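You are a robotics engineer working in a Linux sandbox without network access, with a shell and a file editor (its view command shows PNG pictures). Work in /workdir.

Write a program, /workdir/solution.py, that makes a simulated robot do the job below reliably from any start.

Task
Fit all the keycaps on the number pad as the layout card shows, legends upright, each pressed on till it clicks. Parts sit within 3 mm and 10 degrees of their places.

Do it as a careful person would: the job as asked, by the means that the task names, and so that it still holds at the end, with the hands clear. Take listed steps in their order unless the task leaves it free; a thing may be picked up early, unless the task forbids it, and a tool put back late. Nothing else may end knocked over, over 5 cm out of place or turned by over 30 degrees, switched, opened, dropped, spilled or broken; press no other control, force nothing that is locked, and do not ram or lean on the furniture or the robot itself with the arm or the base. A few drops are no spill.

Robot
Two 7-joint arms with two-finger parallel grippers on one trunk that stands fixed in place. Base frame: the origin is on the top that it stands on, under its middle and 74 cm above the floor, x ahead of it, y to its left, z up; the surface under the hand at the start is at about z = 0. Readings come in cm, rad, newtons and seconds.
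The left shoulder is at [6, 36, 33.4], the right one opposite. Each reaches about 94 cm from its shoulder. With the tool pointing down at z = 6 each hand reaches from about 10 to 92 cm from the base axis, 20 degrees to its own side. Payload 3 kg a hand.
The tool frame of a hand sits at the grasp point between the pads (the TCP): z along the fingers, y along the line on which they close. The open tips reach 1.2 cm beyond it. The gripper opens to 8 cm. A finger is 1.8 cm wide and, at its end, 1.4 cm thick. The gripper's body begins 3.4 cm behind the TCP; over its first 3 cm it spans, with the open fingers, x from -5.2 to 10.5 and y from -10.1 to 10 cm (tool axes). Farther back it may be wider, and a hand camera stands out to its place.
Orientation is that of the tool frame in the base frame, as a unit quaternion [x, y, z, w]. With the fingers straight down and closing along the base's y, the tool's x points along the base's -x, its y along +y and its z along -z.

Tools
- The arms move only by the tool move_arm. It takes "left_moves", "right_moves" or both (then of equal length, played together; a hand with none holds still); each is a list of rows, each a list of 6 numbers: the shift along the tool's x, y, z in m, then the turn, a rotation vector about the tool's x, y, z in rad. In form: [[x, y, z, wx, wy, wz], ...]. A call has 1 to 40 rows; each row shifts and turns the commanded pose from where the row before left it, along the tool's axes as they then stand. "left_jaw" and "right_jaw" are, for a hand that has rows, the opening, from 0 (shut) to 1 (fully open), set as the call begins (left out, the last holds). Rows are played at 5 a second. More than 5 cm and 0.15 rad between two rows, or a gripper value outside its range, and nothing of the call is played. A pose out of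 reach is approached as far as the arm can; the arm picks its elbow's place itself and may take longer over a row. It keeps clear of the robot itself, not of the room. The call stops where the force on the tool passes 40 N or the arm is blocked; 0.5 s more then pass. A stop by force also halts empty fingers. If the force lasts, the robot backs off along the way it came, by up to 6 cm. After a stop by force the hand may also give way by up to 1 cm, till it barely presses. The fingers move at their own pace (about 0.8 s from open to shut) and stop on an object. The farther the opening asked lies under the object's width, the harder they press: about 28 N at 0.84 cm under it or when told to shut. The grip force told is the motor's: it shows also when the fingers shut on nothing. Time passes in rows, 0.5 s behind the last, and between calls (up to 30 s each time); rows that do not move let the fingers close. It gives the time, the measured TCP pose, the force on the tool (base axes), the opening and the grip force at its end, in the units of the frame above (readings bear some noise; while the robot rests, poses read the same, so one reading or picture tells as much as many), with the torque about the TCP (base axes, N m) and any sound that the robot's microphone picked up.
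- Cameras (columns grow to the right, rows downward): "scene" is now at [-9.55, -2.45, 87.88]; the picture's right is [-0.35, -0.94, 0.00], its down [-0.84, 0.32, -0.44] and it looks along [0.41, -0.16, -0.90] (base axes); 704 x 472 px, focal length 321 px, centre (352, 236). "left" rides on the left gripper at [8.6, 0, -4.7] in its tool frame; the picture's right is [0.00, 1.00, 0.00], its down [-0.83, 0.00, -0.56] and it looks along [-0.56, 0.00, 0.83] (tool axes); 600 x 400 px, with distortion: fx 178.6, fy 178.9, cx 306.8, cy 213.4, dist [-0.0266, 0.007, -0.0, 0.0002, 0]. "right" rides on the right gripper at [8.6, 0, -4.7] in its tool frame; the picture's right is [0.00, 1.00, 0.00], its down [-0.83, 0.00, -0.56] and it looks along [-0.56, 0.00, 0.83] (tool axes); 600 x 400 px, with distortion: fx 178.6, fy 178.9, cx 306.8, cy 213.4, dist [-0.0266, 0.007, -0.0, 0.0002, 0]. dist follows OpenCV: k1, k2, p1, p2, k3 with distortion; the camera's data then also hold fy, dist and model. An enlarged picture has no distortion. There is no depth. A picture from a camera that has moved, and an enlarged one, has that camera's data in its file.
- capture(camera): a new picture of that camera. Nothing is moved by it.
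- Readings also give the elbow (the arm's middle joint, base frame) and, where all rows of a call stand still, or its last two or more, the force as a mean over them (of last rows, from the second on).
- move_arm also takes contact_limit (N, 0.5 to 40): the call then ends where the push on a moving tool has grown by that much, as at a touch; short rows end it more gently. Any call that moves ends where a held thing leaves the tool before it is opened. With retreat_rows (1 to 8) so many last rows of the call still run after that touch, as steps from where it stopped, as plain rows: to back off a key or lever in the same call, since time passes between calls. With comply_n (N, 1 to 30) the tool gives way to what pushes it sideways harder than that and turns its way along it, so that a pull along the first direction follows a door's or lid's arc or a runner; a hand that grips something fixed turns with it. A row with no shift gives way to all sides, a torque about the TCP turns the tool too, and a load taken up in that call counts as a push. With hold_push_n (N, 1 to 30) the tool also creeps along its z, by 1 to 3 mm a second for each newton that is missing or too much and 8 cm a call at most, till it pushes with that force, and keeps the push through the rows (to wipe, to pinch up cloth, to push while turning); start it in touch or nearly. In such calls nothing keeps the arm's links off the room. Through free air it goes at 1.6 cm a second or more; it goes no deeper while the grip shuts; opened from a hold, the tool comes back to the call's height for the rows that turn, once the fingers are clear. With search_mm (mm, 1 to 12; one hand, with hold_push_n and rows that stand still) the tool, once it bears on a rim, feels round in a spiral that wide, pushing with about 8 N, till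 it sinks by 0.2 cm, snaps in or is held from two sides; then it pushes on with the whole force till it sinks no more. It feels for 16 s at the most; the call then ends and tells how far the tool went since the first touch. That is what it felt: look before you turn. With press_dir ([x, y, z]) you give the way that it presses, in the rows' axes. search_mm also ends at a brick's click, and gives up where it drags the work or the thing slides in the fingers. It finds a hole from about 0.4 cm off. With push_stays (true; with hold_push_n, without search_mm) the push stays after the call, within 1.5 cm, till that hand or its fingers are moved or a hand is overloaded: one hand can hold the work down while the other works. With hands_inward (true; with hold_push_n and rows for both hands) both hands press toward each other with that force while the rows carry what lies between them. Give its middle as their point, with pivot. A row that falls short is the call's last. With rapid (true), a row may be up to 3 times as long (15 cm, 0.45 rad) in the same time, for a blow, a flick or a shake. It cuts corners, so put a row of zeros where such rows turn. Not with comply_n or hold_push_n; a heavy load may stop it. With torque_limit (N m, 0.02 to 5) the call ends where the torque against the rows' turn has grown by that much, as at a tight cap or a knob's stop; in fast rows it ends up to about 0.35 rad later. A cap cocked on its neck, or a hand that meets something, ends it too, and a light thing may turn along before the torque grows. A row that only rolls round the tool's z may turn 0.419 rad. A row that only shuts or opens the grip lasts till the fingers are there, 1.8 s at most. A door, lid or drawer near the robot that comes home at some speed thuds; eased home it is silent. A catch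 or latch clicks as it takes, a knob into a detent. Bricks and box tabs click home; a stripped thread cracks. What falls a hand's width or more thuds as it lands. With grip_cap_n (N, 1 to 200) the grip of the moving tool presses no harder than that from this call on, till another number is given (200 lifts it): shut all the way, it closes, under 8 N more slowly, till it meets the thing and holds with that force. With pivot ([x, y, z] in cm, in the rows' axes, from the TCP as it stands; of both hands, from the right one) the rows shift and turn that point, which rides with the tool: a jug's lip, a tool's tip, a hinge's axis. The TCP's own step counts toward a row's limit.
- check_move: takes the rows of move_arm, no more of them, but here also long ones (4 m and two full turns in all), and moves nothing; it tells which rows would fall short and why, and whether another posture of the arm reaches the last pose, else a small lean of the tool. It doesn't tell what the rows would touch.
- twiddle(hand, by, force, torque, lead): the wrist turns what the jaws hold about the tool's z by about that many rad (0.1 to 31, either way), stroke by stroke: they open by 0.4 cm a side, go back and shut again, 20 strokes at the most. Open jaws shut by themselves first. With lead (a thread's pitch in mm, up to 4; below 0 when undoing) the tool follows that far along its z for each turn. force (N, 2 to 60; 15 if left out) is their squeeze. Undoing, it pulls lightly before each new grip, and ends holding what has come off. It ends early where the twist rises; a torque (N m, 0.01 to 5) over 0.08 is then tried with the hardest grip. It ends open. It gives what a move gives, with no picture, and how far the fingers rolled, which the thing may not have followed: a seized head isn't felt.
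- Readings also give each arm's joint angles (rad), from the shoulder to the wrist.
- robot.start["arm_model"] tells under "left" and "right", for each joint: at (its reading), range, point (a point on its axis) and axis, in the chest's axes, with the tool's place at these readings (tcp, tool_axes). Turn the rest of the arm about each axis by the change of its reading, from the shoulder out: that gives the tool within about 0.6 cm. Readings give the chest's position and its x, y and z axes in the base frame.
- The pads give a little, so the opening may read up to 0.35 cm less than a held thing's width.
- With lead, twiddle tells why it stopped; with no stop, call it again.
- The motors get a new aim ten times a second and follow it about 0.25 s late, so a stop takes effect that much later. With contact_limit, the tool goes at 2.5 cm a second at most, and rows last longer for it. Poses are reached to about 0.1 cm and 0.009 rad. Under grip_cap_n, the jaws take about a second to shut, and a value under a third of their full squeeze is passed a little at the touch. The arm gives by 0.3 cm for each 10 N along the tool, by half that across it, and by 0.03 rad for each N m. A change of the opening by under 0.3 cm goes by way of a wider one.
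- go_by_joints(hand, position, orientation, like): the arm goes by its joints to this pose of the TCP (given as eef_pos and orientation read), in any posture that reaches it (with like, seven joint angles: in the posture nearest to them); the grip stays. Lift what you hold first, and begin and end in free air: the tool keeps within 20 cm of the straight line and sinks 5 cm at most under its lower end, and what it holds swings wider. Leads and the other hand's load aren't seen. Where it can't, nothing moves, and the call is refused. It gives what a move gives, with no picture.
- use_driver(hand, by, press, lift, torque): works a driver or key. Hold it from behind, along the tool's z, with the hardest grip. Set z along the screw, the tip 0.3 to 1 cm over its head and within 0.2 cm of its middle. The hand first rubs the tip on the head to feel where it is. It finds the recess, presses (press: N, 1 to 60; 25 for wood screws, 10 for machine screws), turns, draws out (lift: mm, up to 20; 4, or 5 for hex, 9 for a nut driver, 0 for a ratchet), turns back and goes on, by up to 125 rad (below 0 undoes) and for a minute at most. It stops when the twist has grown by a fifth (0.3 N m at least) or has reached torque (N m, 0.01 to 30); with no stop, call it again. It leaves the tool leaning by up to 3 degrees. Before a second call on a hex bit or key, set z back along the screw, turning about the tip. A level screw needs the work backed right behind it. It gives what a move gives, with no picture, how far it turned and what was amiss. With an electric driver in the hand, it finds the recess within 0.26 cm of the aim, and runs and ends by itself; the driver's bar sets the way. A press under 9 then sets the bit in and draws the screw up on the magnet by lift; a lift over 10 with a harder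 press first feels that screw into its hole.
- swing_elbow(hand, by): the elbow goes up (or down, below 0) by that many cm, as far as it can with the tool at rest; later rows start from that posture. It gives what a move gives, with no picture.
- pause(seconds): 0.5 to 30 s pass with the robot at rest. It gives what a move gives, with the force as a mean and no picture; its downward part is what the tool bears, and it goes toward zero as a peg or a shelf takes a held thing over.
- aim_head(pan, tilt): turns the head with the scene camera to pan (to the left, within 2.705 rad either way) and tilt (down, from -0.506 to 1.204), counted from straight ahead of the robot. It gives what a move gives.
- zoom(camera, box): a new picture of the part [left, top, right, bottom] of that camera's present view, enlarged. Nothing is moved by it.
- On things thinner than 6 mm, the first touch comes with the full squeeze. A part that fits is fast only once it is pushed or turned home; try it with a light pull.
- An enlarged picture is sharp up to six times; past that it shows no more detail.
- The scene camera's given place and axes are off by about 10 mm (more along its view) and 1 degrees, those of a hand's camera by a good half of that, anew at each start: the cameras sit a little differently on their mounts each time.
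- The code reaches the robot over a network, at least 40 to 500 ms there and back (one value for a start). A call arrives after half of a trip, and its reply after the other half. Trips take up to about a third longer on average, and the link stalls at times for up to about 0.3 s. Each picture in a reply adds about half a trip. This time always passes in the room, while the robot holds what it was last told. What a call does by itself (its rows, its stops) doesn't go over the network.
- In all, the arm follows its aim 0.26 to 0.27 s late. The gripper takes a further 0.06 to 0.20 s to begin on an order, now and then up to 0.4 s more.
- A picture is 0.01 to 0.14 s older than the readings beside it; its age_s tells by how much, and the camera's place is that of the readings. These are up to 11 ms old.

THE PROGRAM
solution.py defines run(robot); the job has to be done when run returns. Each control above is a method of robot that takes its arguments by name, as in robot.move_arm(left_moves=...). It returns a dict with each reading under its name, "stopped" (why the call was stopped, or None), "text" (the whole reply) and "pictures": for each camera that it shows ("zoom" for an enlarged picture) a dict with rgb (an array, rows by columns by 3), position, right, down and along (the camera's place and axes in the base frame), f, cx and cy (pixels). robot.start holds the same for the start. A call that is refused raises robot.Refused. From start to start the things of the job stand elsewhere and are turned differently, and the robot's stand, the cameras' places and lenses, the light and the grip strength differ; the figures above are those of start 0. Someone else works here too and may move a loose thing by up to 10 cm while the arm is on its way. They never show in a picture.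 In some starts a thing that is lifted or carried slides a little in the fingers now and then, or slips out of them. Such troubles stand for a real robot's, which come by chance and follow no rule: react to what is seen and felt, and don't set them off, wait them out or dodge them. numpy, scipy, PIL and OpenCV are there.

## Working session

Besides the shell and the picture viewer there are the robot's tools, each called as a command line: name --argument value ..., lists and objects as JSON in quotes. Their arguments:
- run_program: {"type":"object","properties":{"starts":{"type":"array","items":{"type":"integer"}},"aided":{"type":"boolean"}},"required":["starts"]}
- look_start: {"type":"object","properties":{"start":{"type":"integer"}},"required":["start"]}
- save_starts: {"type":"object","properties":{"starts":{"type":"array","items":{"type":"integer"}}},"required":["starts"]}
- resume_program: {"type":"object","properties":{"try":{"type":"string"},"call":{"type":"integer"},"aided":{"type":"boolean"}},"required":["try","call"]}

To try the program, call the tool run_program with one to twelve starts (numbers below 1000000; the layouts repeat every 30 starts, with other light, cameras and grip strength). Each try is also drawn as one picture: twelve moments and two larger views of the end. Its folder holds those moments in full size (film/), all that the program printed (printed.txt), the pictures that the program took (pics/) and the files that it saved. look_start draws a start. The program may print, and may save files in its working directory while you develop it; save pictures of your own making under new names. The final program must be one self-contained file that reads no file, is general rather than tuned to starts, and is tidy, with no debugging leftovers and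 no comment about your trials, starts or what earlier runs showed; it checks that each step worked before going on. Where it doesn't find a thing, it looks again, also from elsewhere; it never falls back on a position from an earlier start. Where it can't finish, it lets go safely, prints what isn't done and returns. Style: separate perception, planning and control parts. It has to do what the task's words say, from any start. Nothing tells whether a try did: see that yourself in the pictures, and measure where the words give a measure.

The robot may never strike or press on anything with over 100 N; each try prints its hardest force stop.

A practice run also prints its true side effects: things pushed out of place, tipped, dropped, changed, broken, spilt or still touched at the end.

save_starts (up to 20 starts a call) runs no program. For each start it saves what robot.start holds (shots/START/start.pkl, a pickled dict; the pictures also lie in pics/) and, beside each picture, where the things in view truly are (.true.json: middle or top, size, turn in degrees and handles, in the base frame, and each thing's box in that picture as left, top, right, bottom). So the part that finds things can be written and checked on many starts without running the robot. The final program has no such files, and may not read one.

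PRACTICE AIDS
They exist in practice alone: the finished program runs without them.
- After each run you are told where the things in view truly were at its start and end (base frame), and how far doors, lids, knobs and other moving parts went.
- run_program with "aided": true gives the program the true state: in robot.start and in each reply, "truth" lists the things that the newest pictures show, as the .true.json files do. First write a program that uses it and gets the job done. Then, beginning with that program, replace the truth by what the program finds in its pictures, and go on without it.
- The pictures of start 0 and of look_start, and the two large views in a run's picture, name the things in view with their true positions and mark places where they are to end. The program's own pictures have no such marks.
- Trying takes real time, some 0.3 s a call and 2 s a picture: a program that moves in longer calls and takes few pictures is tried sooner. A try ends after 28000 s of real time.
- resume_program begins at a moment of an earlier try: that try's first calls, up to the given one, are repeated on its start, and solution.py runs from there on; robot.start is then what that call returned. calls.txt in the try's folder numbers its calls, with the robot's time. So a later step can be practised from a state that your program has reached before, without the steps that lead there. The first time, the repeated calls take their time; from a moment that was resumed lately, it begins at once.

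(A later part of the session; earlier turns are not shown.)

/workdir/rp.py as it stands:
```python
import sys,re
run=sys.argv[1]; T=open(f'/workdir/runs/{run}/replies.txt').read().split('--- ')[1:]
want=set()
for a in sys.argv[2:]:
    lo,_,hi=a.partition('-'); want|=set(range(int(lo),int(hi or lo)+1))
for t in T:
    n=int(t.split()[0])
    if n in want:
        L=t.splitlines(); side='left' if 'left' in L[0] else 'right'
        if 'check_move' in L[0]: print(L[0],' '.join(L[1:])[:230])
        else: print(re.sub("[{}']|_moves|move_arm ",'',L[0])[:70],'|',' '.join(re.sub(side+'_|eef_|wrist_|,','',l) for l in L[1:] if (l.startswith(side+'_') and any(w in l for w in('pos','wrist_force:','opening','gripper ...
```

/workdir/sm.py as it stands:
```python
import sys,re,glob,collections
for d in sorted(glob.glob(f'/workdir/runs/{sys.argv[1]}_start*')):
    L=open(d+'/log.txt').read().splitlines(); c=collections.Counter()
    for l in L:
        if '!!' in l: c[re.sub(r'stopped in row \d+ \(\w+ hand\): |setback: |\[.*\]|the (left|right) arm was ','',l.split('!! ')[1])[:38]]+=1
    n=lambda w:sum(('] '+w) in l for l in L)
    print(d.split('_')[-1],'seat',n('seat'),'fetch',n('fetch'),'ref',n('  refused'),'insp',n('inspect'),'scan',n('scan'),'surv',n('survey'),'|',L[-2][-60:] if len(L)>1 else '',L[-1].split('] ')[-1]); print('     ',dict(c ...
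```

run_program --starts '[5111,5225,5233,5234,5237,5229,5247,5244,5223,5240,5241,5246]' --aided true

```text
start 5111: the program ran to its end; ended at 1245 s after 700 calls; force stops 0; side effects: none; picture: runs/051_start5111/film.png
truly, at the start (base frame, cm): number pad middle [27.8, 8.5, 1.1], turned -90.0 degrees; num lock keycap middle [40.6, 31.2, 0.6], turned -3.0 degrees; slash keycap middle [14.2, 14.2, 0.6], turned 76.0 degrees; star keycap middle [42.3, -4.3, 0.6], turned -6.0 degrees; minus keycap middle [26.5, -24.3, 0.6], turned 106.0 degrees; seven keycap middle [34.6, -13.4, 1.0], turned -173.0 degrees; eight keycap middle [12.4, 7.1, 0.6], turned -39.0 degrees; nine keycap middle [47.2, 31.1, 0.6], turned 14.0 degrees; plus keycap middle [41.3, 3.7, 0.6], turned -58.0 degrees; four keycap middle [30.1, -14.1, 1.0], turned 20.0 degrees; five keycap middle [32.1, 19.8, 1.0], turned 24.0 degrees; six keycap middle [21.2, 35.6, 0.6], turned 12.0 degrees; one keycap middle [16.8, 7.2, 0.6], turned -19.0 degrees; two keycap middle [36.4, 11.7, 0.6], turned 68.0 degrees; enter keycap middle [26.7, 31.7, 1.0], turned -48.0 degrees; zero keycap middle [24.5, -8.4, 1.0], turned -87.0 degrees
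truly, at the end (base frame, cm): number pad middle [27.8, 8.5, 1.1], turned -90.0 degrees; num lock keycap middle [31.2, 11.4, 2.8], turned -90.0 degrees; slash keycap middle [31.2, 9.5, 2.8], turned -91.0 degrees; star keycap middle [31.2, 7.6, 2.8], turned -89.0 degrees; minus keycap middle [31.2, 5.7, 2.8], turned -90.0 degrees; seven keycap middle [29.3, 11.4, 2.8], turned -90.0 degrees; eight keycap middle [29.3, 9.5, 2.8], turned -90.0 degrees; nine keycap middle [29.3, 7.6, 2.8], turned -90.0 degrees; plus keycap middle [28.3, 5.7, 2.8], turned -92.0 degrees; four keycap middle [27.4, 11.4, 2.8], turned -89.0 degrees; five keycap middle [27.4, 9.5, 2.8], turned -90.0 degrees; six keycap middle [27.4, 7.6, 2.8], turned -89.0 degrees; one keycap middle [25.5, 11.4, 2.8], turned -90.0 degrees; two keycap middle [25.5, 9.5, 2.8], turned -90.0 degrees; three keycap middle [25.5, 7.6, 2.8], turned -90.0 degrees; enter keycap middle [24.5, 5.6, 2.8], turned -90.0 degrees
2 events; [700 p98 1245s] All the caps are fitted.
[700 p98 1245s] real 1264

start 5225: the program ran to its end; ended at 1103 s after 667 calls; force stops 0; side effects: none; picture: runs/051_start5225/film.png
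truly, at the start (base frame, cm): number pad middle [37.0, 6.6, 1.1], turned 87.0 degrees; num lock keycap middle [43.2, 28.0, 0.6], turned -14.0 degrees; slash keycap middle [29.9, 14.9, 0.6], turned -125.0 degrees; star keycap middle [25.5, -25.7, 0.6], turned -77.0 degrees; minus keycap middle [36.2, -4.8, 1.0], turned -100.0 degrees; seven keycap middle [34.6, -13.4, 1.0], turned -173.0 degrees; eight keycap middle [14.4, -19.6, 0.6], turned 68.0 degrees; nine keycap middle [16.1, 15.0, 0.6], turned -178.0 degrees; plus keycap middle [24.7, -1.7, 1.0], turned -2.0 degrees; four keycap middle [17.2, -15.4, 0.6], turned -32.0 degrees; five keycap middle [25.2, 12.2, 0.6], turned -31.0 degrees; six keycap middle [13.3, 26.0, 0.6], turned -35.0 degrees; one keycap middle [30.2, 26.3, 1.0], turned -126.0 degrees; two keycap middle [21.4, 6.0, 0.6], turned 171.0 degrees; three keycap middle [9.2, 14.2, 0.6], turned 31.0 degrees; enter keycap middle [29.4, 21.8, 1.0], turned -62.0 degrees
truly, at the end (base frame, cm): number pad middle [37.0, 6.6, 1.1], turned 87.0 degrees; num lock keycap middle [33.4, 3.9, 2.8], turned 86.0 degrees; slash keycap middle [33.5, 5.8, 2.8], turned 86.0 degrees; star keycap middle [33.6, 7.7, 2.8], turned 86.0 degrees; minus keycap middle [33.8, 9.6, 2.8], turned 87.0 degrees; seven keycap middle [35.3, 3.8, 2.8], turned 83.0 degrees; eight keycap middle [35.4, 5.7, 2.8], turned 85.0 degrees; nine keycap middle [35.6, 7.6, 2.8], turned 86.0 degrees; plus keycap middle [36.6, 9.5, 2.8], turned 87.0 degrees; four keycap middle [37.2, 3.7, 2.8], turned 87.0 degrees; five keycap middle [37.3, 5.6, 2.8], turned 87.0 degrees; six keycap middle [37.5, 7.5, 2.8], turned 86.0 degrees; one keycap middle [39.1, 3.6, 2.8], turned 87.0 degrees; two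 keycap middle [39.2, 5.5, 2.8], turned 87.0 degrees; three keycap middle [39.4, 7.4, 2.8], turned 88.0 degrees; enter keycap middle [40.4, 9.3, 2.8], turned 89.0 degrees
1 events; [667 p95 1103s] All the caps are fitted.
[667 p95 1103s] real 1079

start 5233: the program ran to its end; ended at 1037 s after 647 calls; force stops 0; side effects: none; picture: runs/051_start5233/film.png
truly, at the start (base frame, cm): number pad middle [27.8, 13.5, 1.1], turned -90.0 degrees; minus keycap middle [14.9, 2.7, 0.6], turned 178.0 degrees; eight keycap middle [43.8, 9.8, 0.6], turned -112.0 degrees; nine keycap middle [32.4, 42.7, 0.6], turned 84.0 degrees; plus keycap middle [38.5, 18.1, 0.6], turned -90.0 degrees; four keycap middle [39.6, 11.7, 0.6], turned -168.0 degrees; six keycap middle [43.9, 36.4, 0.6], turned 101.0 degrees; one keycap middle [48.4, 40.4, 0.6], turned -169.0 degrees; two keycap middle [14.0, -12.4, 0.6], turned -7.0 degrees; three keycap middle [34.0, 35.4, 1.0], turned -143.0 degrees; enter keycap middle [43.0, 18.2, 0.6], turned 2.0 degrees; zero keycap middle [24.7, -8.1, 1.0], turned -75.0 degrees; dot keycap middle [12.1, 13.5, 0.6], turned -104.0 degrees; layout card middle [57.1, 13.5, 13.3], turned -88.0 degrees; knurled knob middle [44.2, 49.0, 1.2], turned -90.0 degrees; thumb nut middle [39.0, 47.0, 1.0], turned -15.0 degrees
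truly, at the end (base frame, cm): number pad middle [27.8, 13.5, 1.1], turned -90.0 degrees; num lock keycap middle [31.2, 16.4, 2.8], turned -88.0 degrees; slash keycap middle [31.2, 14.5, 2.8], turned -90.0 degrees; star keycap middle [31.2, 12.6, 2.8], turned -90.0 degrees; minus keycap middle [31.2, 10.7, 2.8], turned -92.0 degrees; seven keycap middle [29.3, 16.4, 2.8], turned -90.0 degrees; eight keycap middle [29.3, 14.5, 2.8], turned -90.0 degrees; nine keycap middle [29.3, 12.6, 2.8], turned -90.0 degrees; plus keycap middle [28.4, 10.6, 2.8], turned -88.0 degrees; four keycap middle [27.4, 16.4, 2.8], turned -90.0 degrees; five keycap middle [27.4, 14.5, 2.8], turned -90.0 degrees; six keycap middle [27.4, 12.5, 2.8], turned -90.0 degrees; one keycap middle [25.5, 16.3, 2.8], turned -89.0 degrees; two keycap middle [25.5, 14.4, 2.8], turned -89.0 degrees; three keycap middle [25.5, 12.5, 2.8], turned -90.0 degrees; enter keycap middle [24.6, 10.6, 2.8], turned -90.0 degrees
truly, parts that move: red mailer left lid wing turns from 90 (shut) to 0 (open) degrees: 0 at the start, 0 to 0 on the way, 0 at the end; red mailer left back ear turns from 90 (shut) to 0 (open) degrees: 0 at the start, 0 to 0 on the way, 0 at the end; stem slides from 0 (shut) to 4 (open) mm: -0 at the start, -0 to 0.9 on the way, -0 at the end; red mailer left inner wall turns from 90 (shut) to 0 (open) degrees: -0 at the start, -0 to -0 on the way, -0 at the end
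0 events; [647 p96 1037s] All the caps are fitted.
[647 p96 1037s] real 1019

start 5234: the program ran to its end; ended at 1326 s after 694 calls; force stops 0; side effects: none; picture: runs/051_start5234/film.png
truly, at the start (base frame, cm): number pad middle [27.8, 8.5, 1.1], turned -90.0 degrees; num lock keycap middle [18.2, 7.9, 0.6], turned 147.0 degrees; slash keycap middle [17.3, 33.9, 0.6], turned -18.0 degrees; star keycap middle [16.7, -10.6, 0.6], turned -21.0 degrees; minus keycap middle [12.5, 2.3, 0.6], turned -154.0 degrees; seven keycap middle [34.6, -13.4, 1.0], turned -173.0 degrees; eight keycap middle [4.2, 22.0, 0.6], turned 78.0 degrees; nine keycap middle [45.6, 34.1, 0.6], turned 55.0 degrees; plus keycap middle [13.9, -2.5, 0.6], turned 30.0 degrees; five keycap middle [30.8, 18.0, 1.0], turned -161.0 degrees; six keycap middle [40.3, 7.6, 0.6], turned 28.0 degrees; one keycap middle [28.1, 21.7, 1.0], turned 64.0 degrees; two keycap middle [38.0, 12.9, 0.6], turned -27.0 degrees; three keycap middle [28.2, 37.3, 0.6], turned 57.0 degrees; enter keycap middle [34.6, 30.2, 1.0], turned -172.0 degrees; zero keycap middle [24.5, -8.4, 1.0], turned -87.0 degrees
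truly, at the end (base frame, cm): number pad middle [27.8, 8.5, 1.1], turned -90.0 degrees; num lock keycap middle [31.2, 11.4, 2.8], turned -90.0 degrees; slash keycap middle [31.2, 9.4, 2.8], turned -87.0 degrees; star keycap middle [31.2, 7.5, 2.8], turned -93.0 degrees; minus keycap middle [31.2, 5.6, 2.8], turned -90.0 degrees; seven keycap middle [29.3, 11.3, 2.8], turned -90.0 degrees; eight keycap middle [29.3, 9.4, 2.8], turned -88.0 degrees; nine keycap middle [29.3, 7.5, 2.8], turned -90.0 degrees; plus keycap middle [28.4, 5.6, 2.8], turned -90.0 degrees; four keycap middle [27.4, 11.3, 2.8], turned -89.0 degrees; five keycap middle [27.4, 9.4, 2.8], turned -89.0 degrees; six keycap middle [27.4, 7.5, 2.8], turned -90.0 degrees; one keycap middle [25.5, 11.3, 2.8], turned -91.0 degrees; two keycap middle [25.5, 9.4, 2.8], turned -93.0 degrees; three keycap middle [25.5, 7.5, 2.8], turned -93.0 degrees; enter keycap middle [24.6, 5.6, 2.8], turned -91.0 degrees
truly, parts that move: stem slides from 0 (shut) to 4 (open) mm: -0 at the start, -0 to 3.8 on the way, -0 at the end
1 events; [694 p101 1326s] All the caps are fitted.
[694 p101 1326s] real 1336

start 5237: the program ran to its end; ended at 1464 s after 807 calls; force stops 0; side effects: none; picture: runs/051_start5237/film.png
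truly, at the start (base frame, cm): number pad middle [27.8, 3.5, 1.1], turned -90.0 degrees; slash keycap middle [45.0, 30.1, 0.6], turned -85.0 degrees; star keycap middle [18.9, -24.5, 0.6], turned 11.0 degrees; minus keycap middle [38.2, 3.9, 0.6], turned -136.0 degrees; seven keycap middle [33.4, -17.5, 1.0], turned -173.0 degrees; eight keycap middle [34.4, -30.0, 0.6], turned -150.0 degrees; nine keycap middle [42.9, 19.1, 0.6], turned 159.0 degrees; plus keycap middle [15.4, -3.4, 0.6], turned 14.0 degrees; four keycap middle [31.8, -25.1, 0.6], turned 43.0 degrees; five keycap middle [22.9, 13.1, 1.0], turned -114.0 degrees; six keycap middle [13.3, 7.0, 0.6], turned 58.0 degrees; one keycap middle [40.0, 13.0, 0.6], turned -169.0 degrees; two keycap middle [42.3, 2.7, 0.6], turned -13.0 degrees; three keycap middle [36.5, 24.7, 1.0], turned 77.0 degrees; enter keycap middle [26.3, 18.9, 1.0], turned -96.0 degrees; zero keycap middle [23.3, -12.6, 1.0], turned -86.0 degrees
truly, at the end (base frame, cm): number pad middle [27.8, 3.5, 1.1], turned -90.0 degrees; num lock keycap middle [31.2, 6.4, 2.8], turned -90.0 degrees; slash keycap middle [31.2, 4.5, 2.8], turned -91.0 degrees; star keycap middle [31.2, 2.6, 2.8], turned -90.0 degrees; minus keycap middle [31.2, 0.7, 2.8], turned -90.0 degrees; seven keycap middle [29.3, 6.4, 2.8], turned -90.0 degrees; eight keycap middle [29.3, 4.5, 2.8], turned -90.0 degrees; nine keycap middle [29.3, 2.6, 2.8], turned -90.0 degrees; plus keycap middle [28.3, 0.6, 2.8], turned -90.0 degrees; four keycap middle [27.4, 6.4, 2.8], turned -90.0 degrees; five keycap middle [27.4, 4.5, 2.8], turned -91.0 degrees; six keycap middle [27.4, 2.6, 2.8], turned -89.0 degrees; one keycap middle [25.5, 6.4, 2.8], turned -90.0 degrees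; two keycap middle [25.5, 4.5, 2.8], turned -92.0 degrees; three keycap middle [25.5, 2.5, 2.8], turned -90.0 degrees; enter keycap middle [24.5, 0.6, 2.8], turned -90.0 degrees
0 events; [807 p115 1464s] All the caps are fitted.
[807 p115 1464s] real 1451

start 5229: the program ran to its end; ended at 1288 s after 894 calls; force stops 0; side effects: none; picture: runs/051_start5229/film.png
truly, at the start (base frame, cm): number pad middle [27.8, 3.5, 1.1], turned -90.0 degrees; num lock keycap middle [37.2, 25.0, 1.0], turned 177.0 degrees; slash keycap middle [19.5, -1.4, 0.6], turned -85.0 degrees; star keycap middle [12.0, -25.5, 0.6], turned 123.0 degrees; minus keycap middle [12.7, -2.0, 0.6], turned -138.0 degrees; seven keycap middle [34.6, -18.4, 1.0], turned -173.0 degrees; eight keycap middle [36.5, -14.1, 1.0], turned -136.0 degrees; nine keycap middle [42.6, 11.5, 0.6], turned 56.0 degrees; plus keycap middle [7.4, -7.3, 0.6], turned -138.0 degrees; four keycap middle [16.2, -11.6, 0.6], turned -63.0 degrees; five keycap middle [37.8, 9.2, 0.6], turned 66.0 degrees; six keycap middle [23.2, 19.8, 1.0], turned 39.0 degrees; two keycap middle [44.2, -16.3, 0.6], turned 12.0 degrees; three keycap middle [3.8, 24.8, 0.6], turned 99.0 degrees; enter keycap middle [17.0, 5.1, 0.6], turned 167.0 degrees; zero keycap middle [24.5, -13.4, 1.0], turned -87.0 degrees
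truly, at the end (base frame, cm): number pad middle [27.9, 3.6, 1.1], turned -90.0 degrees; num lock keycap middle [31.3, 6.5, 2.8], turned -89.0 degrees; slash keycap middle [31.3, 4.6, 2.8], turned -90.0 degrees; star keycap middle [31.3, 2.7, 2.8], turned -90.0 degrees; minus keycap middle [31.3, 0.8, 2.8], turned -89.0 degrees; seven keycap middle [29.4, 6.5, 2.8], turned -90.0 degrees; eight keycap middle [29.4, 4.6, 2.8], turned -90.0 degrees; nine keycap middle [29.4, 2.7, 2.8], turned -90.0 degrees; plus keycap middle [28.5, 0.8, 2.8], turned -90.0 degrees; four keycap middle [27.5, 6.5, 2.8], turned -89.0 degrees; five keycap middle [27.5, 4.6, 2.8], turned -89.0 degrees; six keycap middle [27.5, 2.7, 2.8], turned -90.0 degrees; one keycap middle [25.6, 6.5, 2.8], turned -89.0 degrees; two keycap middle [25.6, 4.6, 2.8], turned -89.0 degrees; three keycap middle [25.6, 2.7, 2.8], turned -89.0 degrees; enter keycap middle [24.7, 0.7, 2.8], turned -87.0 degrees
truly, parts that move: stem slides from 0 (shut) to 4 (open) mm: -0 at the start, -0 to 3.1 on the way, -0 at the end
6 events; [894 p107 1288s] All the caps are fitted.
[894 p107 1288s] real 1502

start 5247: the program ran to its end; ended at 1172 s after 622 calls; force stops 0; side effects: none; picture: runs/051_start5247/film.png
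truly, at the start (base frame, cm): number pad middle [27.8, -6.5, 1.1], turned -90.0 degrees; num lock keycap middle [40.5, 19.7, 0.6], turned 27.0 degrees; slash keycap middle [33.8, 8.2, 1.0], turned 79.0 degrees; star keycap middle [39.3, -10.2, 0.6], turned -88.0 degrees; minus keycap middle [8.4, -19.2, 0.6], turned 165.0 degrees; seven keycap middle [34.6, -28.4, 1.0], turned -173.0 degrees; eight keycap middle [16.9, 4.9, 0.6], turned -56.0 degrees; nine keycap middle [17.9, -16.6, 0.6], turned 79.0 degrees; plus keycap middle [27.6, -39.2, 0.6], turned -61.0 degrees; four keycap middle [7.8, -24.9, 0.6], turned -94.0 degrees; five keycap middle [18.7, -7.2, 0.6], turned -122.0 degrees; six keycap middle [31.1, 16.0, 1.0], turned -2.0 degrees; one keycap middle [36.3, -5.8, 0.6], turned 107.0 degrees; two keycap middle [36.4, -1.6, 0.6], turned 166.0 degrees; three keycap middle [42.4, 4.4, 0.6], turned 43.0 degrees; enter keycap middle [5.9, 7.2, 0.6], turned -54.0 degrees
truly, at the end (base frame, cm): number pad middle [27.8, -6.5, 1.1], turned -90.0 degrees; num lock keycap middle [31.2, -3.6, 2.8], turned -90.0 degrees; slash keycap middle [31.2, -5.5, 2.8], turned -90.0 degrees; star keycap middle [31.2, -7.4, 2.8], turned -90.0 degrees; minus keycap middle [31.2, -9.3, 2.8], turned -90.0 degrees; seven keycap middle [29.3, -3.6, 2.8], turned -90.0 degrees; eight keycap middle [29.3, -5.5, 2.8], turned -90.0 degrees; nine keycap middle [29.3, -7.4, 2.8], turned -91.0 degrees; plus keycap middle [28.4, -9.3, 2.8], turned -93.0 degrees; four keycap middle [27.4, -3.6, 2.8], turned -90.0 degrees; five keycap middle [27.4, -5.5, 2.8], turned -90.0 degrees; six keycap middle [27.4, -7.4, 2.8], turned -92.0 degrees; one keycap middle [25.5, -3.6, 2.8], turned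 -90.0 degrees; two keycap middle [25.5, -5.5, 2.8], turned -90.0 degrees; three keycap middle [25.5, -7.4, 2.8], turned -90.0 degrees; enter keycap middle [24.5, -9.3, 2.8], turned -90.0 degrees
0 events; [622 p94 1172s] All the caps are fitted.
[622 p94 1172s] real 1188

start 5244: the program ran to its end; ended at 1163 s after 723 calls; force stops 0; side effects: none; picture: runs/051_start5244/film.png
truly, at the start (base frame, cm): number pad middle [27.8, 3.5, 1.1], turned -90.0 degrees; num lock keycap middle [27.8, 19.5, 1.0], turned -116.0 degrees; slash keycap middle [41.5, 16.7, 0.6], turned 93.0 degrees; star keycap middle [30.4, -30.2, 0.6], turned -79.0 degrees; minus keycap middle [22.2, -7.9, 1.0], turned -15.0 degrees; seven keycap middle [34.6, -18.4, 1.0], turned -173.0 degrees; eight keycap middle [42.7, 2.1, 0.6], turned -15.0 degrees; nine keycap middle [21.4, 20.4, 1.0], turned 80.0 degrees; plus keycap middle [12.0, -15.4, 0.6], turned 67.0 degrees; four keycap middle [37.9, 1.1, 0.6], turned 80.0 degrees; five keycap middle [13.5, -3.1, 0.6], turned 91.0 degrees; six keycap middle [39.1, 22.2, 0.6], turned 166.0 degrees; one keycap middle [11.4, 13.5, 0.6], turned -139.0 degrees; two keycap middle [42.8, -16.1, 0.6], turned -43.0 degrees; three keycap middle [42.2, 28.2, 0.6], turned 71.0 degrees; enter keycap middle [9.1, 25.1, 0.6], turned 88.0 degrees
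truly, at the end (base frame, cm): number pad middle [27.8, 3.5, 1.1], turned -90.0 degrees; num lock keycap middle [31.2, 6.4, 2.8], turned -90.0 degrees; slash keycap middle [31.2, 4.5, 2.8], turned -90.0 degrees; star keycap middle [31.2, 2.6, 2.8], turned -90.0 degrees; minus keycap middle [31.2, 0.7, 2.8], turned -91.0 degrees; seven keycap middle [29.3, 6.4, 2.8], turned -90.0 degrees; eight keycap middle [29.3, 4.5, 2.8], turned -91.0 degrees; nine keycap middle [29.3, 2.6, 2.8], turned -91.0 degrees; plus keycap middle [28.4, 0.7, 2.8], turned -90.0 degrees; four keycap middle [27.4, 6.4, 2.8], turned -93.0 degrees; five keycap middle [27.4, 4.5, 2.8], turned -88.0 degrees; six keycap middle [27.4, 2.6, 2.8], turned -89.0 degrees; one keycap middle [25.5, 6.4, 2.8], turned -90.0 degrees; two keycap middle [25.5, 4.5, 2.8], turned -90.0 degrees; three keycap middle [25.5, 2.6, 2.8], turned -90.0 degrees; enter keycap middle [24.6, 0.7, 2.8], turned -88.0 degrees
0 events; [723 p109 1163s] All the caps are fitted.
[723 p109 1163s] real 1265

start 5223: the program ran to its end; ended at 1108 s after 663 calls; force stops 0; side effects: none; picture: runs/051_start5223/film.png
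truly, at the start (base frame, cm): number pad middle [27.8, -6.5, 1.1], turned -90.0 degrees; num lock keycap middle [43.3, 16.7, 0.6], turned -31.0 degrees; slash keycap middle [15.3, -11.7, 0.6], turned -159.0 degrees; star keycap middle [17.3, -31.0, 0.6], turned -57.0 degrees; minus keycap middle [36.8, -11.3, 0.6], turned -138.0 degrees; seven keycap middle [34.2, -28.4, 1.0], turned -175.0 degrees; eight keycap middle [44.5, -30.4, 0.6], turned -11.0 degrees; nine keycap middle [38.0, -6.3, 0.6], turned 137.0 degrees; plus keycap middle [42.1, -21.0, 0.6], turned -173.0 degrees; four keycap middle [31.5, -36.9, 0.6], turned -158.0 degrees; five keycap middle [14.6, 2.3, 0.6], turned 137.0 degrees; six keycap middle [42.6, -8.5, 0.6], turned -168.0 degrees; one keycap middle [24.1, 21.9, 0.6], turned -79.0 degrees; two keycap middle [39.9, -31.1, 0.6], turned -161.0 degrees; three keycap middle [34.7, 9.1, 1.0], turned -46.0 degrees; enter keycap middle [28.1, 4.2, 1.0], turned 12.0 degrees
truly, at the end (base frame, cm): number pad middle [27.8, -6.5, 1.1], turned -90.0 degrees; num lock keycap middle [31.2, -3.6, 2.8], turned -89.0 degrees; slash keycap middle [31.2, -5.5, 2.8], turned -88.0 degrees; star keycap middle [31.2, -7.4, 2.8], turned -88.0 degrees; minus keycap middle [31.2, -9.3, 2.8], turned -90.0 degrees; seven keycap middle [29.3, -3.6, 2.8], turned -90.0 degrees; eight keycap middle [29.3, -5.5, 2.8], turned -89.0 degrees; nine keycap middle [29.3, -7.4, 2.8], turned -89.0 degrees; plus keycap middle [28.3, -9.3, 2.8], turned -90.0 degrees; four keycap middle [27.3, -3.6, 2.8], turned -90.0 degrees; five keycap middle [27.4, -5.5, 2.8], turned -89.0 degrees; six keycap middle [27.4, -7.4, 2.8], turned -89.0 degrees; one keycap middle [25.4,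 -3.6, 2.8], turned -90.0 degrees; two keycap middle [25.5, -5.5, 2.8], turned -89.0 degrees; three keycap middle [25.5, -7.4, 2.8], turned -90.0 degrees; enter keycap middle [24.5, -9.4, 2.8], turned -91.0 degrees
0 events; [663 p95 1108s] All the caps are fitted.
[663 p95 1108s] real 1091

start 5240: the program ran to its end; ended at 1303 s after 707 calls; force stops 0; side effects: none; picture: runs/051_start5240/film.png
truly, at the start (base frame, cm): number pad middle [27.8, 3.5, 1.1], turned -90.0 degrees; slash keycap middle [36.4, 4.4, 0.6], turned 164.0 degrees; star keycap middle [17.2, -14.8, 0.6], turned 169.0 degrees; seven keycap middle [37.5, -19.8, 1.0], turned -169.0 degrees; eight keycap middle [23.2, -32.0, 0.6], turned 95.0 degrees; plus keycap middle [22.1, -21.8, 0.6], turned 173.0 degrees; four keycap middle [33.7, -16.5, 1.0], turned -46.0 degrees; three keycap middle [41.0, 5.5, 0.6], turned -98.0 degrees; enter keycap middle [42.0, -0.2, 0.6], turned 11.0 degrees; zero keycap middle [27.1, -15.6, 1.0], turned -82.0 degrees; dot keycap middle [42.2, 9.9, 0.6], turned 84.0 degrees; layout card middle [55.1, 5.3, 13.3], turned -92.0 degrees; cap tray middle [32.4, -15.3, 0.5], turned -86.0 degrees; stem middle [31.2, 6.4, 2.4], slid to -0.0 (shut 0.0, open 0.4); stem middle [31.2, 4.4, 2.4], slid to -0.0 (shut 0.0, open 0.4); stem middle [31.2, 2.5, 2.4], slid to -0.0 (shut 0.0, open 0.4)
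truly, at the end (base frame, cm): number pad middle [27.8, 3.5, 1.1], turned -90.0 degrees; num lock keycap middle [31.2, 6.4, 2.8], turned -90.0 degrees; slash keycap middle [31.2, 4.5, 2.8], turned -87.0 degrees; star keycap middle [31.2, 2.6, 2.8], turned -91.0 degrees; minus keycap middle [31.3, 0.7, 2.8], turned -93.0 degrees; seven keycap middle [29.3, 6.4, 2.8], turned -90.0 degrees; eight keycap middle [29.3, 4.5, 2.8], turned -88.0 degrees; nine keycap middle [29.3, 2.6, 2.8], turned -90.0 degrees; plus keycap middle [28.4, 0.7, 2.8], turned -90.0 degrees; four keycap middle [27.4, 6.4, 2.8], turned -87.0 degrees; five keycap middle [27.4, 4.5, 2.8], turned -90.0 degrees; six keycap middle [27.4, 2.6, 2.8], turned -89.0 degrees; one keycap middle [25.5, 6.4, 2.8], turned -87.0 degrees; two keycap middle [25.5, 4.5, 2.8], turned -90.0 degrees; three keycap middle [25.5, 2.6, 2.8], turned -90.0 degrees; enter keycap middle [24.6, 0.6, 2.8], turned -90.0 degrees
truly, parts that move: stem slides from 0 (shut) to 4 (open) mm: -0 at the start, -0 to 4 on the way, -0 at the end
1 events; [707 p104 1303s] All the caps are fitted.
[707 p104 1303s] real 1277

start 5241: the program ran to its end; ended at 1082 s after 670 calls; force stops 0; side effects: none; picture: runs/051_start5241/film.png
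truly, at the start (base frame, cm): number pad middle [27.8, 3.5, 1.1], turned -90.0 degrees; slash keycap middle [40.4, 13.1, 0.6], turned 69.0 degrees; seven keycap middle [34.6, -18.4, 1.0], turned -173.0 degrees; plus keycap middle [11.3, -24.9, 0.6], turned -19.0 degrees; five keycap middle [43.6, 1.3, 0.6], turned -143.0 degrees; six keycap middle [43.6, 23.5, 0.6], turned 40.0 degrees; two keycap middle [36.5, -11.4, 1.0], turned -148.0 degrees; enter keycap middle [25.5, 20.9, 1.0], turned -32.0 degrees; zero keycap middle [24.5, -13.4, 1.0], turned -87.0 degrees; layout card middle [58.3, 0.6, 13.3], turned -94.0 degrees; knurled knob middle [44.2, 39.0, 1.2], turned -90.0 degrees; cap tray middle [30.4, 21.3, 0.5], turned -91.0 degrees; parts tray middle [41.8, 43.0, 0.5], turned -90.0 degrees; plug-in controller middle [44.2, 46.5, 1.0], turned -12.0 degrees; cap tray middle [29.8, -13.5, 0.5], turned -90.0 degrees
truly, at the end (base frame, cm): number pad middle [27.8, 3.5, 1.1], turned -89.0 degrees; num lock keycap middle [31.1, 6.4, 2.8], turned -89.0 degrees; slash keycap middle [31.2, 4.5, 2.8], turned -89.0 degrees; star keycap middle [31.2, 2.6, 2.8], turned -90.0 degrees; minus keycap middle [31.2, 0.7, 2.8], turned -89.0 degrees; seven keycap middle [29.2, 6.4, 2.8], turned -89.0 degrees; eight keycap middle [29.3, 4.5, 2.8], turned -89.0 degrees; nine keycap middle [29.3, 2.6, 2.8], turned -90.0 degrees; plus keycap middle [28.3, 0.6, 2.8], turned -92.0 degrees; four keycap middle [27.3, 6.3, 2.8], turned -86.0 degrees; five keycap middle [27.4, 4.4, 2.8], turned -92.0 degrees; six keycap middle [27.4, 2.5, 2.8], turned -90.0 degrees; one keycap middle [25.4, 6.3, 2.8], turned -90.0 degrees; two keycap middle [25.4, 4.4, 2.8], turned -89.0 degrees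; three keycap middle [25.5, 2.5, 2.8], turned -90.0 degrees; enter keycap middle [24.5, 0.6, 2.8], turned -88.0 degrees
truly, parts that move: stem slides from 0 (shut) to 4 (open) mm: -0 at the start, -0 to 1.3 on the way, -0 at the end
0 events; [670 p97 1082s] All the caps are fitted.
[670 p97 1082s] real 1091

start 5246: the program ran to its end; ended at 1356 s after 678 calls; force stops 0; side effects: none; picture: runs/051_start5246/film.png
truly, at the start (base frame, cm): number pad middle [17.1, 4.5, 1.1], turned 77.0 degrees; num lock keycap middle [39.8, 0.4, 0.6], turned 77.0 degrees; slash keycap middle [29.3, 18.8, 1.0], turned -119.0 degrees; star keycap middle [33.4, -12.1, 1.0], turned -113.0 degrees; minus keycap middle [26.1, -28.9, 0.6], turned -92.0 degrees; seven keycap middle [34.1, -19.0, 1.0], turned -173.0 degrees; eight keycap middle [28.2, -1.8, 0.6], turned -157.0 degrees; nine keycap middle [31.1, 8.4, 0.6], turned 35.0 degrees; plus keycap middle [8.5, -7.0, 0.6], turned -78.0 degrees; four keycap middle [32.9, 4.5, 0.6], turned 3.0 degrees; five keycap middle [17.5, 25.6, 0.6], turned 94.0 degrees; six keycap middle [20.7, 37.9, 0.6], turned 148.0 degrees; one keycap middle [25.8, 24.3, 1.0], turned 155.0 degrees; two keycap middle [44.5, 0.7, 0.6], turned -101.0 degrees; three keycap middle [42.4, 5.5, 0.6], turned -23.0 degrees; enter keycap middle [52.1, 26.6, 0.6], turned -169.0 degrees
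truly, at the end (base frame, cm): number pad middle [17.1, 4.5, 1.1], turned 76.0 degrees; num lock keycap middle [13.1, 2.5, 2.8], turned 76.0 degrees; slash keycap middle [13.6, 4.4, 2.8], turned 76.0 degrees; star keycap middle [14.0, 6.2, 2.8], turned 77.0 degrees; minus keycap middle [14.4, 8.1, 2.8], turned 78.0 degrees; seven keycap middle [15.0, 2.1, 2.8], turned 79.0 degrees; eight keycap middle [15.4, 3.9, 2.8], turned 77.0 degrees; nine keycap middle [15.9, 5.8, 2.8], turned 76.0 degrees; plus keycap middle [17.2, 7.4, 2.8], turned 77.0 degrees; four keycap middle [16.8, 1.6, 2.8], turned 77.0 degrees; five keycap middle [17.3, 3.5, 2.8], turned 78.0 degrees; six keycap middle [17.7, 5.3, 2.8], turned 77.0 degrees; one keycap middle [18.7, 1.2, 2.8], turned 76.0 degrees; two keycap middle [19.1, 3.0, 2.8], turned 75.0 degrees; three keycap middle [19.6, 4.9, 2.8], turned 79.0 degrees; enter keycap middle [20.9, 6.5, 2.8], turned 76.0 degrees
0 events; [678 p100 1356s] All the caps are fitted.
[678 p100 1356s] real 1341
```

```bash
cd /workdir; python3 sm.py 051; for r in runs/051_*; do echo == $r; grep '!!' $r/log.txt | cut -c1-160; done
```

```text
start5111 seat 20 fetch 5 ref 2 insp 11 scan 1 surv 1 | [700 p98 1245s] All the caps are fitted. real 1264
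      {'the cap is not where it was seen': 1, 'low swing ': 1}
start5223 seat 17 fetch 5 ref 0 insp 9 scan 0 surv 1 | [663 p95 1108s] All the caps are fitted. real 1091
      {}
start5225 seat 19 fetch 4 ref 1 insp 8 scan 1 surv 1 | [667 p95 1103s] All the caps are fitted. real 1079
      {'the cap is not where it was seen': 1}
start5229 seat 17 fetch 134 ref 127 insp 15 scan 1 surv 1 | [894 p107 1288s] All the caps are fitted. real 1502
      {'STOP the arm was blocked (arm near the': 2, 'the arm was blocked (arm near the robo': 2, 'STOP the held thing left the tool; the': 1, 'the held thing left the tool; the comm': 1}
start5233 seat 17 fetch 5 ref 0 insp 10 scan 0 surv 1 | [647 p96 1037s] All the caps are fitted. real 1019
      {}
start5234 seat 17 fetch 20 ref 12 insp 12 scan 0 surv 1 | [694 p101 1326s] All the caps are fitted. real 1336
      {'a finger met something': 1}
start5237 seat 17 fetch 7 ref 0 insp 16 scan 3 surv 1 | [807 p115 1464s] All the caps are fitted. real 1451
      {}
start5240 seat 18 fetch 7 ref 0 insp 14 scan 1 surv 1 | [707 p104 1303s] All the caps are fitted. real 1277
      {'the cap is not where it was seen': 1}
start5241 seat 17 fetch 5 ref 0 insp 11 scan 0 surv 1 | [670 p97 1082s] All the caps are fitted. real 1091
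      {}
start5244 seat 17 fetch 9 ref 1 insp 15 scan 1 surv 1 | [723 p109 1163s] All the caps are fitted. real 1265
      {}
start5246 seat 17 fetch 9 ref 2 insp 13 scan 0 surv 1 | [678 p100 1356s] All the caps are fitted. real 1341
      {}
start5247 seat 17 fetch 5 ref 0 insp 8 scan 0 surv 1 | [622 p94 1172s] All the caps are fitted. real 1188
      {}
== runs/051_start5111
[181 p42 296s] !! setback: the cap is not where it was seen
[611 p87 1064s] !! low swing [28.09, -4.55, 23.04]
== runs/051_start5223
== runs/051_start5225
[81 p30 122s] !! setback: the cap is not where it was seen
== runs/051_start5229
[407 p66 634s] !! STOP stopped in row 2 (right hand): the arm was blocked (arm near the robot's body); the comman
[407 p66 634s] !! setback: the right arm was stopped in row 2 (right hand): the arm was blocked (arm near the robot's body); th
[410 p66 637s] !! STOP stopped in row 2 (right hand): the arm was blocked (arm near the robot's body); the comman
[410 p66 637s] !! setback: the right arm was stopped in row 2 (right hand): the arm was blocked (arm near the robot's body); th
[830 p96 1212s] !! STOP stopped in row 5 (left hand): the held thing left the tool; the commanded pose is now the 
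[830 p96 1212s] !! setback: the left arm was stopped in row 5 (left hand): the held thing left the tool; the commanded pose is n
== runs/051_start5233
== runs/051_start5234
[468 p72 863s] !! setback: a finger met something
== runs/051_start5237
== runs/051_start5240
[351 p60 620s] !! setback: the cap is not where it was seen
== runs/051_start5241
== runs/051_start5244
== runs/051_start5246
== runs/051_start5247
```

```bash
cd /workdir; grep -v refused runs/051_start5229/log.txt | awk -F'[][ ]' '$2>=370 && $2<=440' | cut -c1-200; python3 rp.py 051_start5229 400-414 | cut -c1-330 | head -90
```

```text
[371 p63 570s]   held [-0.77, -0.0, 1.94] opening 1.41
[374 p64 576s]   track [-0.03, -0.0, 0.04] 4
[378 p64 582s]     lower 4 False pinch 3.17 F [-0.6, 0.5, 1.0] 
[379 p64 583s]   release [31.19, 2.48, 2.4] tilt 1 off [-0.02, -0.05, 0.16] opening 1.41
[383 p65 588s]   shows True 0.97 [0.0, 0.06, 0.0] ('err', [0.01, -0.07, -0.03], -0.1, 'tilt', 0)
[386 p65 596s]     lower 5 True pinch 3.05 F [-0.2, -0.2, 1.2] click
[388 p65 599s] inspect [44.0, -16.2, 0.8] ['two']
[392 p66 602s]   still missing []
[392 p66 602s] fetch right two [44.3, -16.3, 0.6] 12 tilt 0 (0, -28, 1.8, -0.1, [0.72, 0.0], 0, '')
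[398 p66 617s]     lower 5 False pinch 1.89 F [1.0, -0.3, -0.5] 
[404 p66 626s]   held [1.09, 0.0, 2.02] opening 1.35
[407 p66 634s] !! STOP stopped in row 2 (right hand): the arm was blocked (arm near the robot's body); the comman
[407 p66 634s] !! setback: the right arm was stopped in row 2 (right hand): the arm was blocked (arm near the robot's body); th
[410 p66 637s] !! STOP stopped in row 2 (right hand): the arm was blocked (arm near the robot's body); the comman
[410 p66 637s] !! setback: the right arm was stopped in row 2 (right hand): the arm was blocked (arm near the robot's body); th
[410 p66 637s]   enter right
[416 p66 653s]     lower 3 False pinch 1.76 F [0.1, -0.6, -0.4] 
[416 p66 653s]   release [13.75, 15.77, 0.12] tilt 0 off [-11.74, 11.33, -2.12] opening 1.34
[420 p66 658s]   enter right
[422 p66 664s] inspect [13.8, 15.8, 0.7] ['two']
[425 p67 667s]   still missing []
[425 p67 667s] seat right two [13.6, 15.8, 0.6] 31 tilt 0 (180, 15, 1.4, 0.12, [-0.71, 0.0], 0, '')
[428 p68 674s]   sight [13.59, 15.94, 0.0] 30.7 ('err', [-0.01, 0.04, -0.03], -0.3, 'tilt', 0)
[430 p68 678s]     lower 5 False pinch 0.76 F [0.6, 0.2, -1.6] 
[435 p68 684s]   held [-0.86, -0.0, 1.88] opening 1.44
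[438 p69 689s]   track [0.02, 0.02, 0.19] 12
400 right: 2 | pos: [44.43 -16.21 2.51] force: [-0.4 0.2 -0.7] opening: 2.62 gripper_force: 0.1
401 right: 2 | pos: [44.32 -16.22 2.24] force: [-0.3 0.3 0.7] opening: 2.62 gripper_force: 0.0
402 right: 1 | pos: [44.32 -16.32 2.25] force: [0.7 -0.2 -0.2] opening: 2.62 gripper_force: 0.0
403 right: 3, grip_cap_n: 8, right_jaw: 0.0 | pos: [44.32 -16.33 2.3] force: [0.9 -1.1 0.2] opening: 1.35 gripper_force: 7.6
404 right: 8 | pos: [44.35 -16.22 7.78] force: [0.0 -0.6 0.9] opening: 1.35 gripper_force: 7.6
405 check_move {'right_moves': 5} every row is in reach
406 right: 18 | pos: [15.67 13.37 7.92] force: [-0.3 -0.5 -0.3] opening: 1.35 gripper_force: 7.1
407 right: 2 | pos: [15.67 13.34 7.89] force: [-0.7 -0.3 -1.0] opening: 1.35 gripper_force: 6.6
408 right: 4 | pos: [15.68 13.33 7.88] force: [0.4 0.1 0.8] opening: 1.35 gripper_force: 7.0
409 check_move {'right_moves': 2} every row is in reach
410 right: 2 | pos: [15.68 13.34 7.88] force: [-0.8 -0.3 0.5] opening: 1.35 gripper_force: 7.3
411 right: 9 | pos: [15.49 13.42 37.65] force: [0.3 0.7 -0.6] opening: 1.35 gripper_force: 7.3
412 go_by_joints hand: right, position: [33.9724485721799, -0.75028906 | pos: [34.0 -0.7 40.01] force: [-0.3 0.1 0.7] opening: 1.35 gripper_force: 6.4
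413 check_move {'right_moves': 3} every row is in reach
414 right: 15 | pos: [13.86 15.97 7.23] force: [0.5 0.1 -0.4] opening: 1.34 gripper_force: 7.2
```

```bash
cd /workdir; grep -B1 refused runs/051_start5229/log.txt | grep -E "fetch|seat" | awk '{print $4,$5,$6,$7,$8,$9}' | uniq -c; grep -v refused runs/051_start5229/log.txt | awk -F'[][ ]' '$2>=780' | cut -c1-200 | tail -50
```

```text
     21 fetch right three [3.8, 24.9, 0.6]
     10 fetch left three [3.8, 24.9, 0.6]
     31 fetch left three [1.6, 24.3, 0.6]
     64 fetch right three [1.6, 24.3, 0.6]
      1 fetch left three [1.6, 24.3, 0.6]
[781 p90 1133s]   enter left
[783 p90 1137s] inspect [15.1, -10.9, 0.7] ['plus']
[786 p91 1140s]   still missing []
[786 p91 1140s] seat left plus [14.9, -10.8, 0.6] -89 tilt 0 (90, 15, 1.4, 0.12, [-0.71, 0.0], 0, '')
[789 p92 1144s]   sight [14.9, -10.83, 0.0] -89.3 ('err', [0.0, -0.03, -0.03], -0.3, 'tilt', 0)
[792 p92 1148s]     lower 5 False pinch 0.56 F [-0.1, -0.3, -0.9] 
[795 p92 1153s]   held [-0.97, -0.0, 1.89] opening 1.42
[798 p93 1156s]   track [0.07, 0.01, 0.07] 12
[803 p93 1164s]     lower 4 False pinch 3.26 F [0.0, 0.3, 1.6] 
[804 p93 1165s]   release [28.52, 0.71, 2.48] tilt 0 off [-0.02, -0.0, 0.24] opening 1.41
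[808 p94 1169s]   shows True 0.93 [-0.06, -0.12, 0.0] ('err', [0.03, -0.09, -0.03], 3.4, 'tilt', 0)
[812 p94 1178s]     lower 5 True pinch 3.06 F [-0.1, -2.1, 1.5] click
[814 p94 1181s] inspect [12.7, -2.0, 0.8] ['minus']
[817 p95 1183s]   still missing []
[817 p95 1183s] fetch left minus [12.7, -2.0, 0.6] -138 tilt 0 (90, 32, 1.8, -0.2, [-0.9, -2.65], 0, '')
[820 p96 1192s]   sight [12.68, -2.02, 0.0] -138.6 ('err', [-0.02, -0.02, -0.03], -0.6, 'tilt', 0)
[823 p96 1197s]     lower 5 False pinch 0.31 F [-0.7, 0.7, 0.0] 
[827 p96 1207s]   held [-1.11, -0.0, 1.52] opening 1.51
[830 p96 1212s] !! STOP stopped in row 5 (left hand): the held thing left the tool; the commanded pose is now the 
[830 p96 1212s] !! setback: the left arm was stopped in row 5 (left hand): the held thing left the tool; the commanded pose is n
[833 p96 1217s]   enter left
[835 p96 1221s] inspect [13.7, -1.1, 0.4] ['minus']
[850 p101 1232s]   stray minus 5 1536 inf None
[850 p101 1232s]   still missing ['minus']
[850 p101 1232s] scan [16.0, 10.0, 0.0] ['minus']
[853 p102 1235s]   spots [[16.0, 9.9, 0.7], [27.6, 3.6, 2.3]]
[853 p102 1235s] inspect [16.0, 9.9, 0.7] ['minus']
[856 p103 1237s]   still missing []
[856 p103 1237s] seat left minus [16.0, 9.9, 0.6] -125 tilt 0 (0, 15, 1.4, 0.12, [-0.71, 0.0], 0, '')
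[859 p104 1241s]   sight [16.01, 9.96, 0.0] -125.5 ('err', [0.01, 0.06, -0.03], -0.5, 'tilt', 0)
[863 p104 1247s]     lower 5 False pinch 0.58 F [0.0, -0.6, -0.2] 
[867 p104 1253s]   held [-0.93, -0.0, 1.89] opening 1.42
[870 p105 1256s]   track [-0.07, 0.02, 0.26] 10
[878 p105 1265s]     lower 4 False pinch 3.27 F [0.1, -0.4, 0.0] 
[879 p105 1266s]   release [31.36, 0.77, 2.5] tilt 0 off [0.02, 0.0, 0.26] opening 1.41
[883 p106 1270s]   shows True 0.94 [-0.03, 0.03, 0.0] ('err', [0.03, -0.03, -0.03], -0.4, 'tilt', 0)
[887 p106 1280s]     lower 5 True pinch 3.06 F [0.5, 0.7, 1.6] click
[893 p107 1285s]   track [0.18, -0.16, 0.19] 17
[893 p107 1285s]   track [-0.0, -0.0, 0.08] 17
[893 p107 1285s]   pad Pad(x=27.475068888526803, y=3.6162083620337464, yaw=-89.72825122617051) 17
[894 p107 1288s] All the caps are fitted.
[894 p107 1288s] real 1502
```

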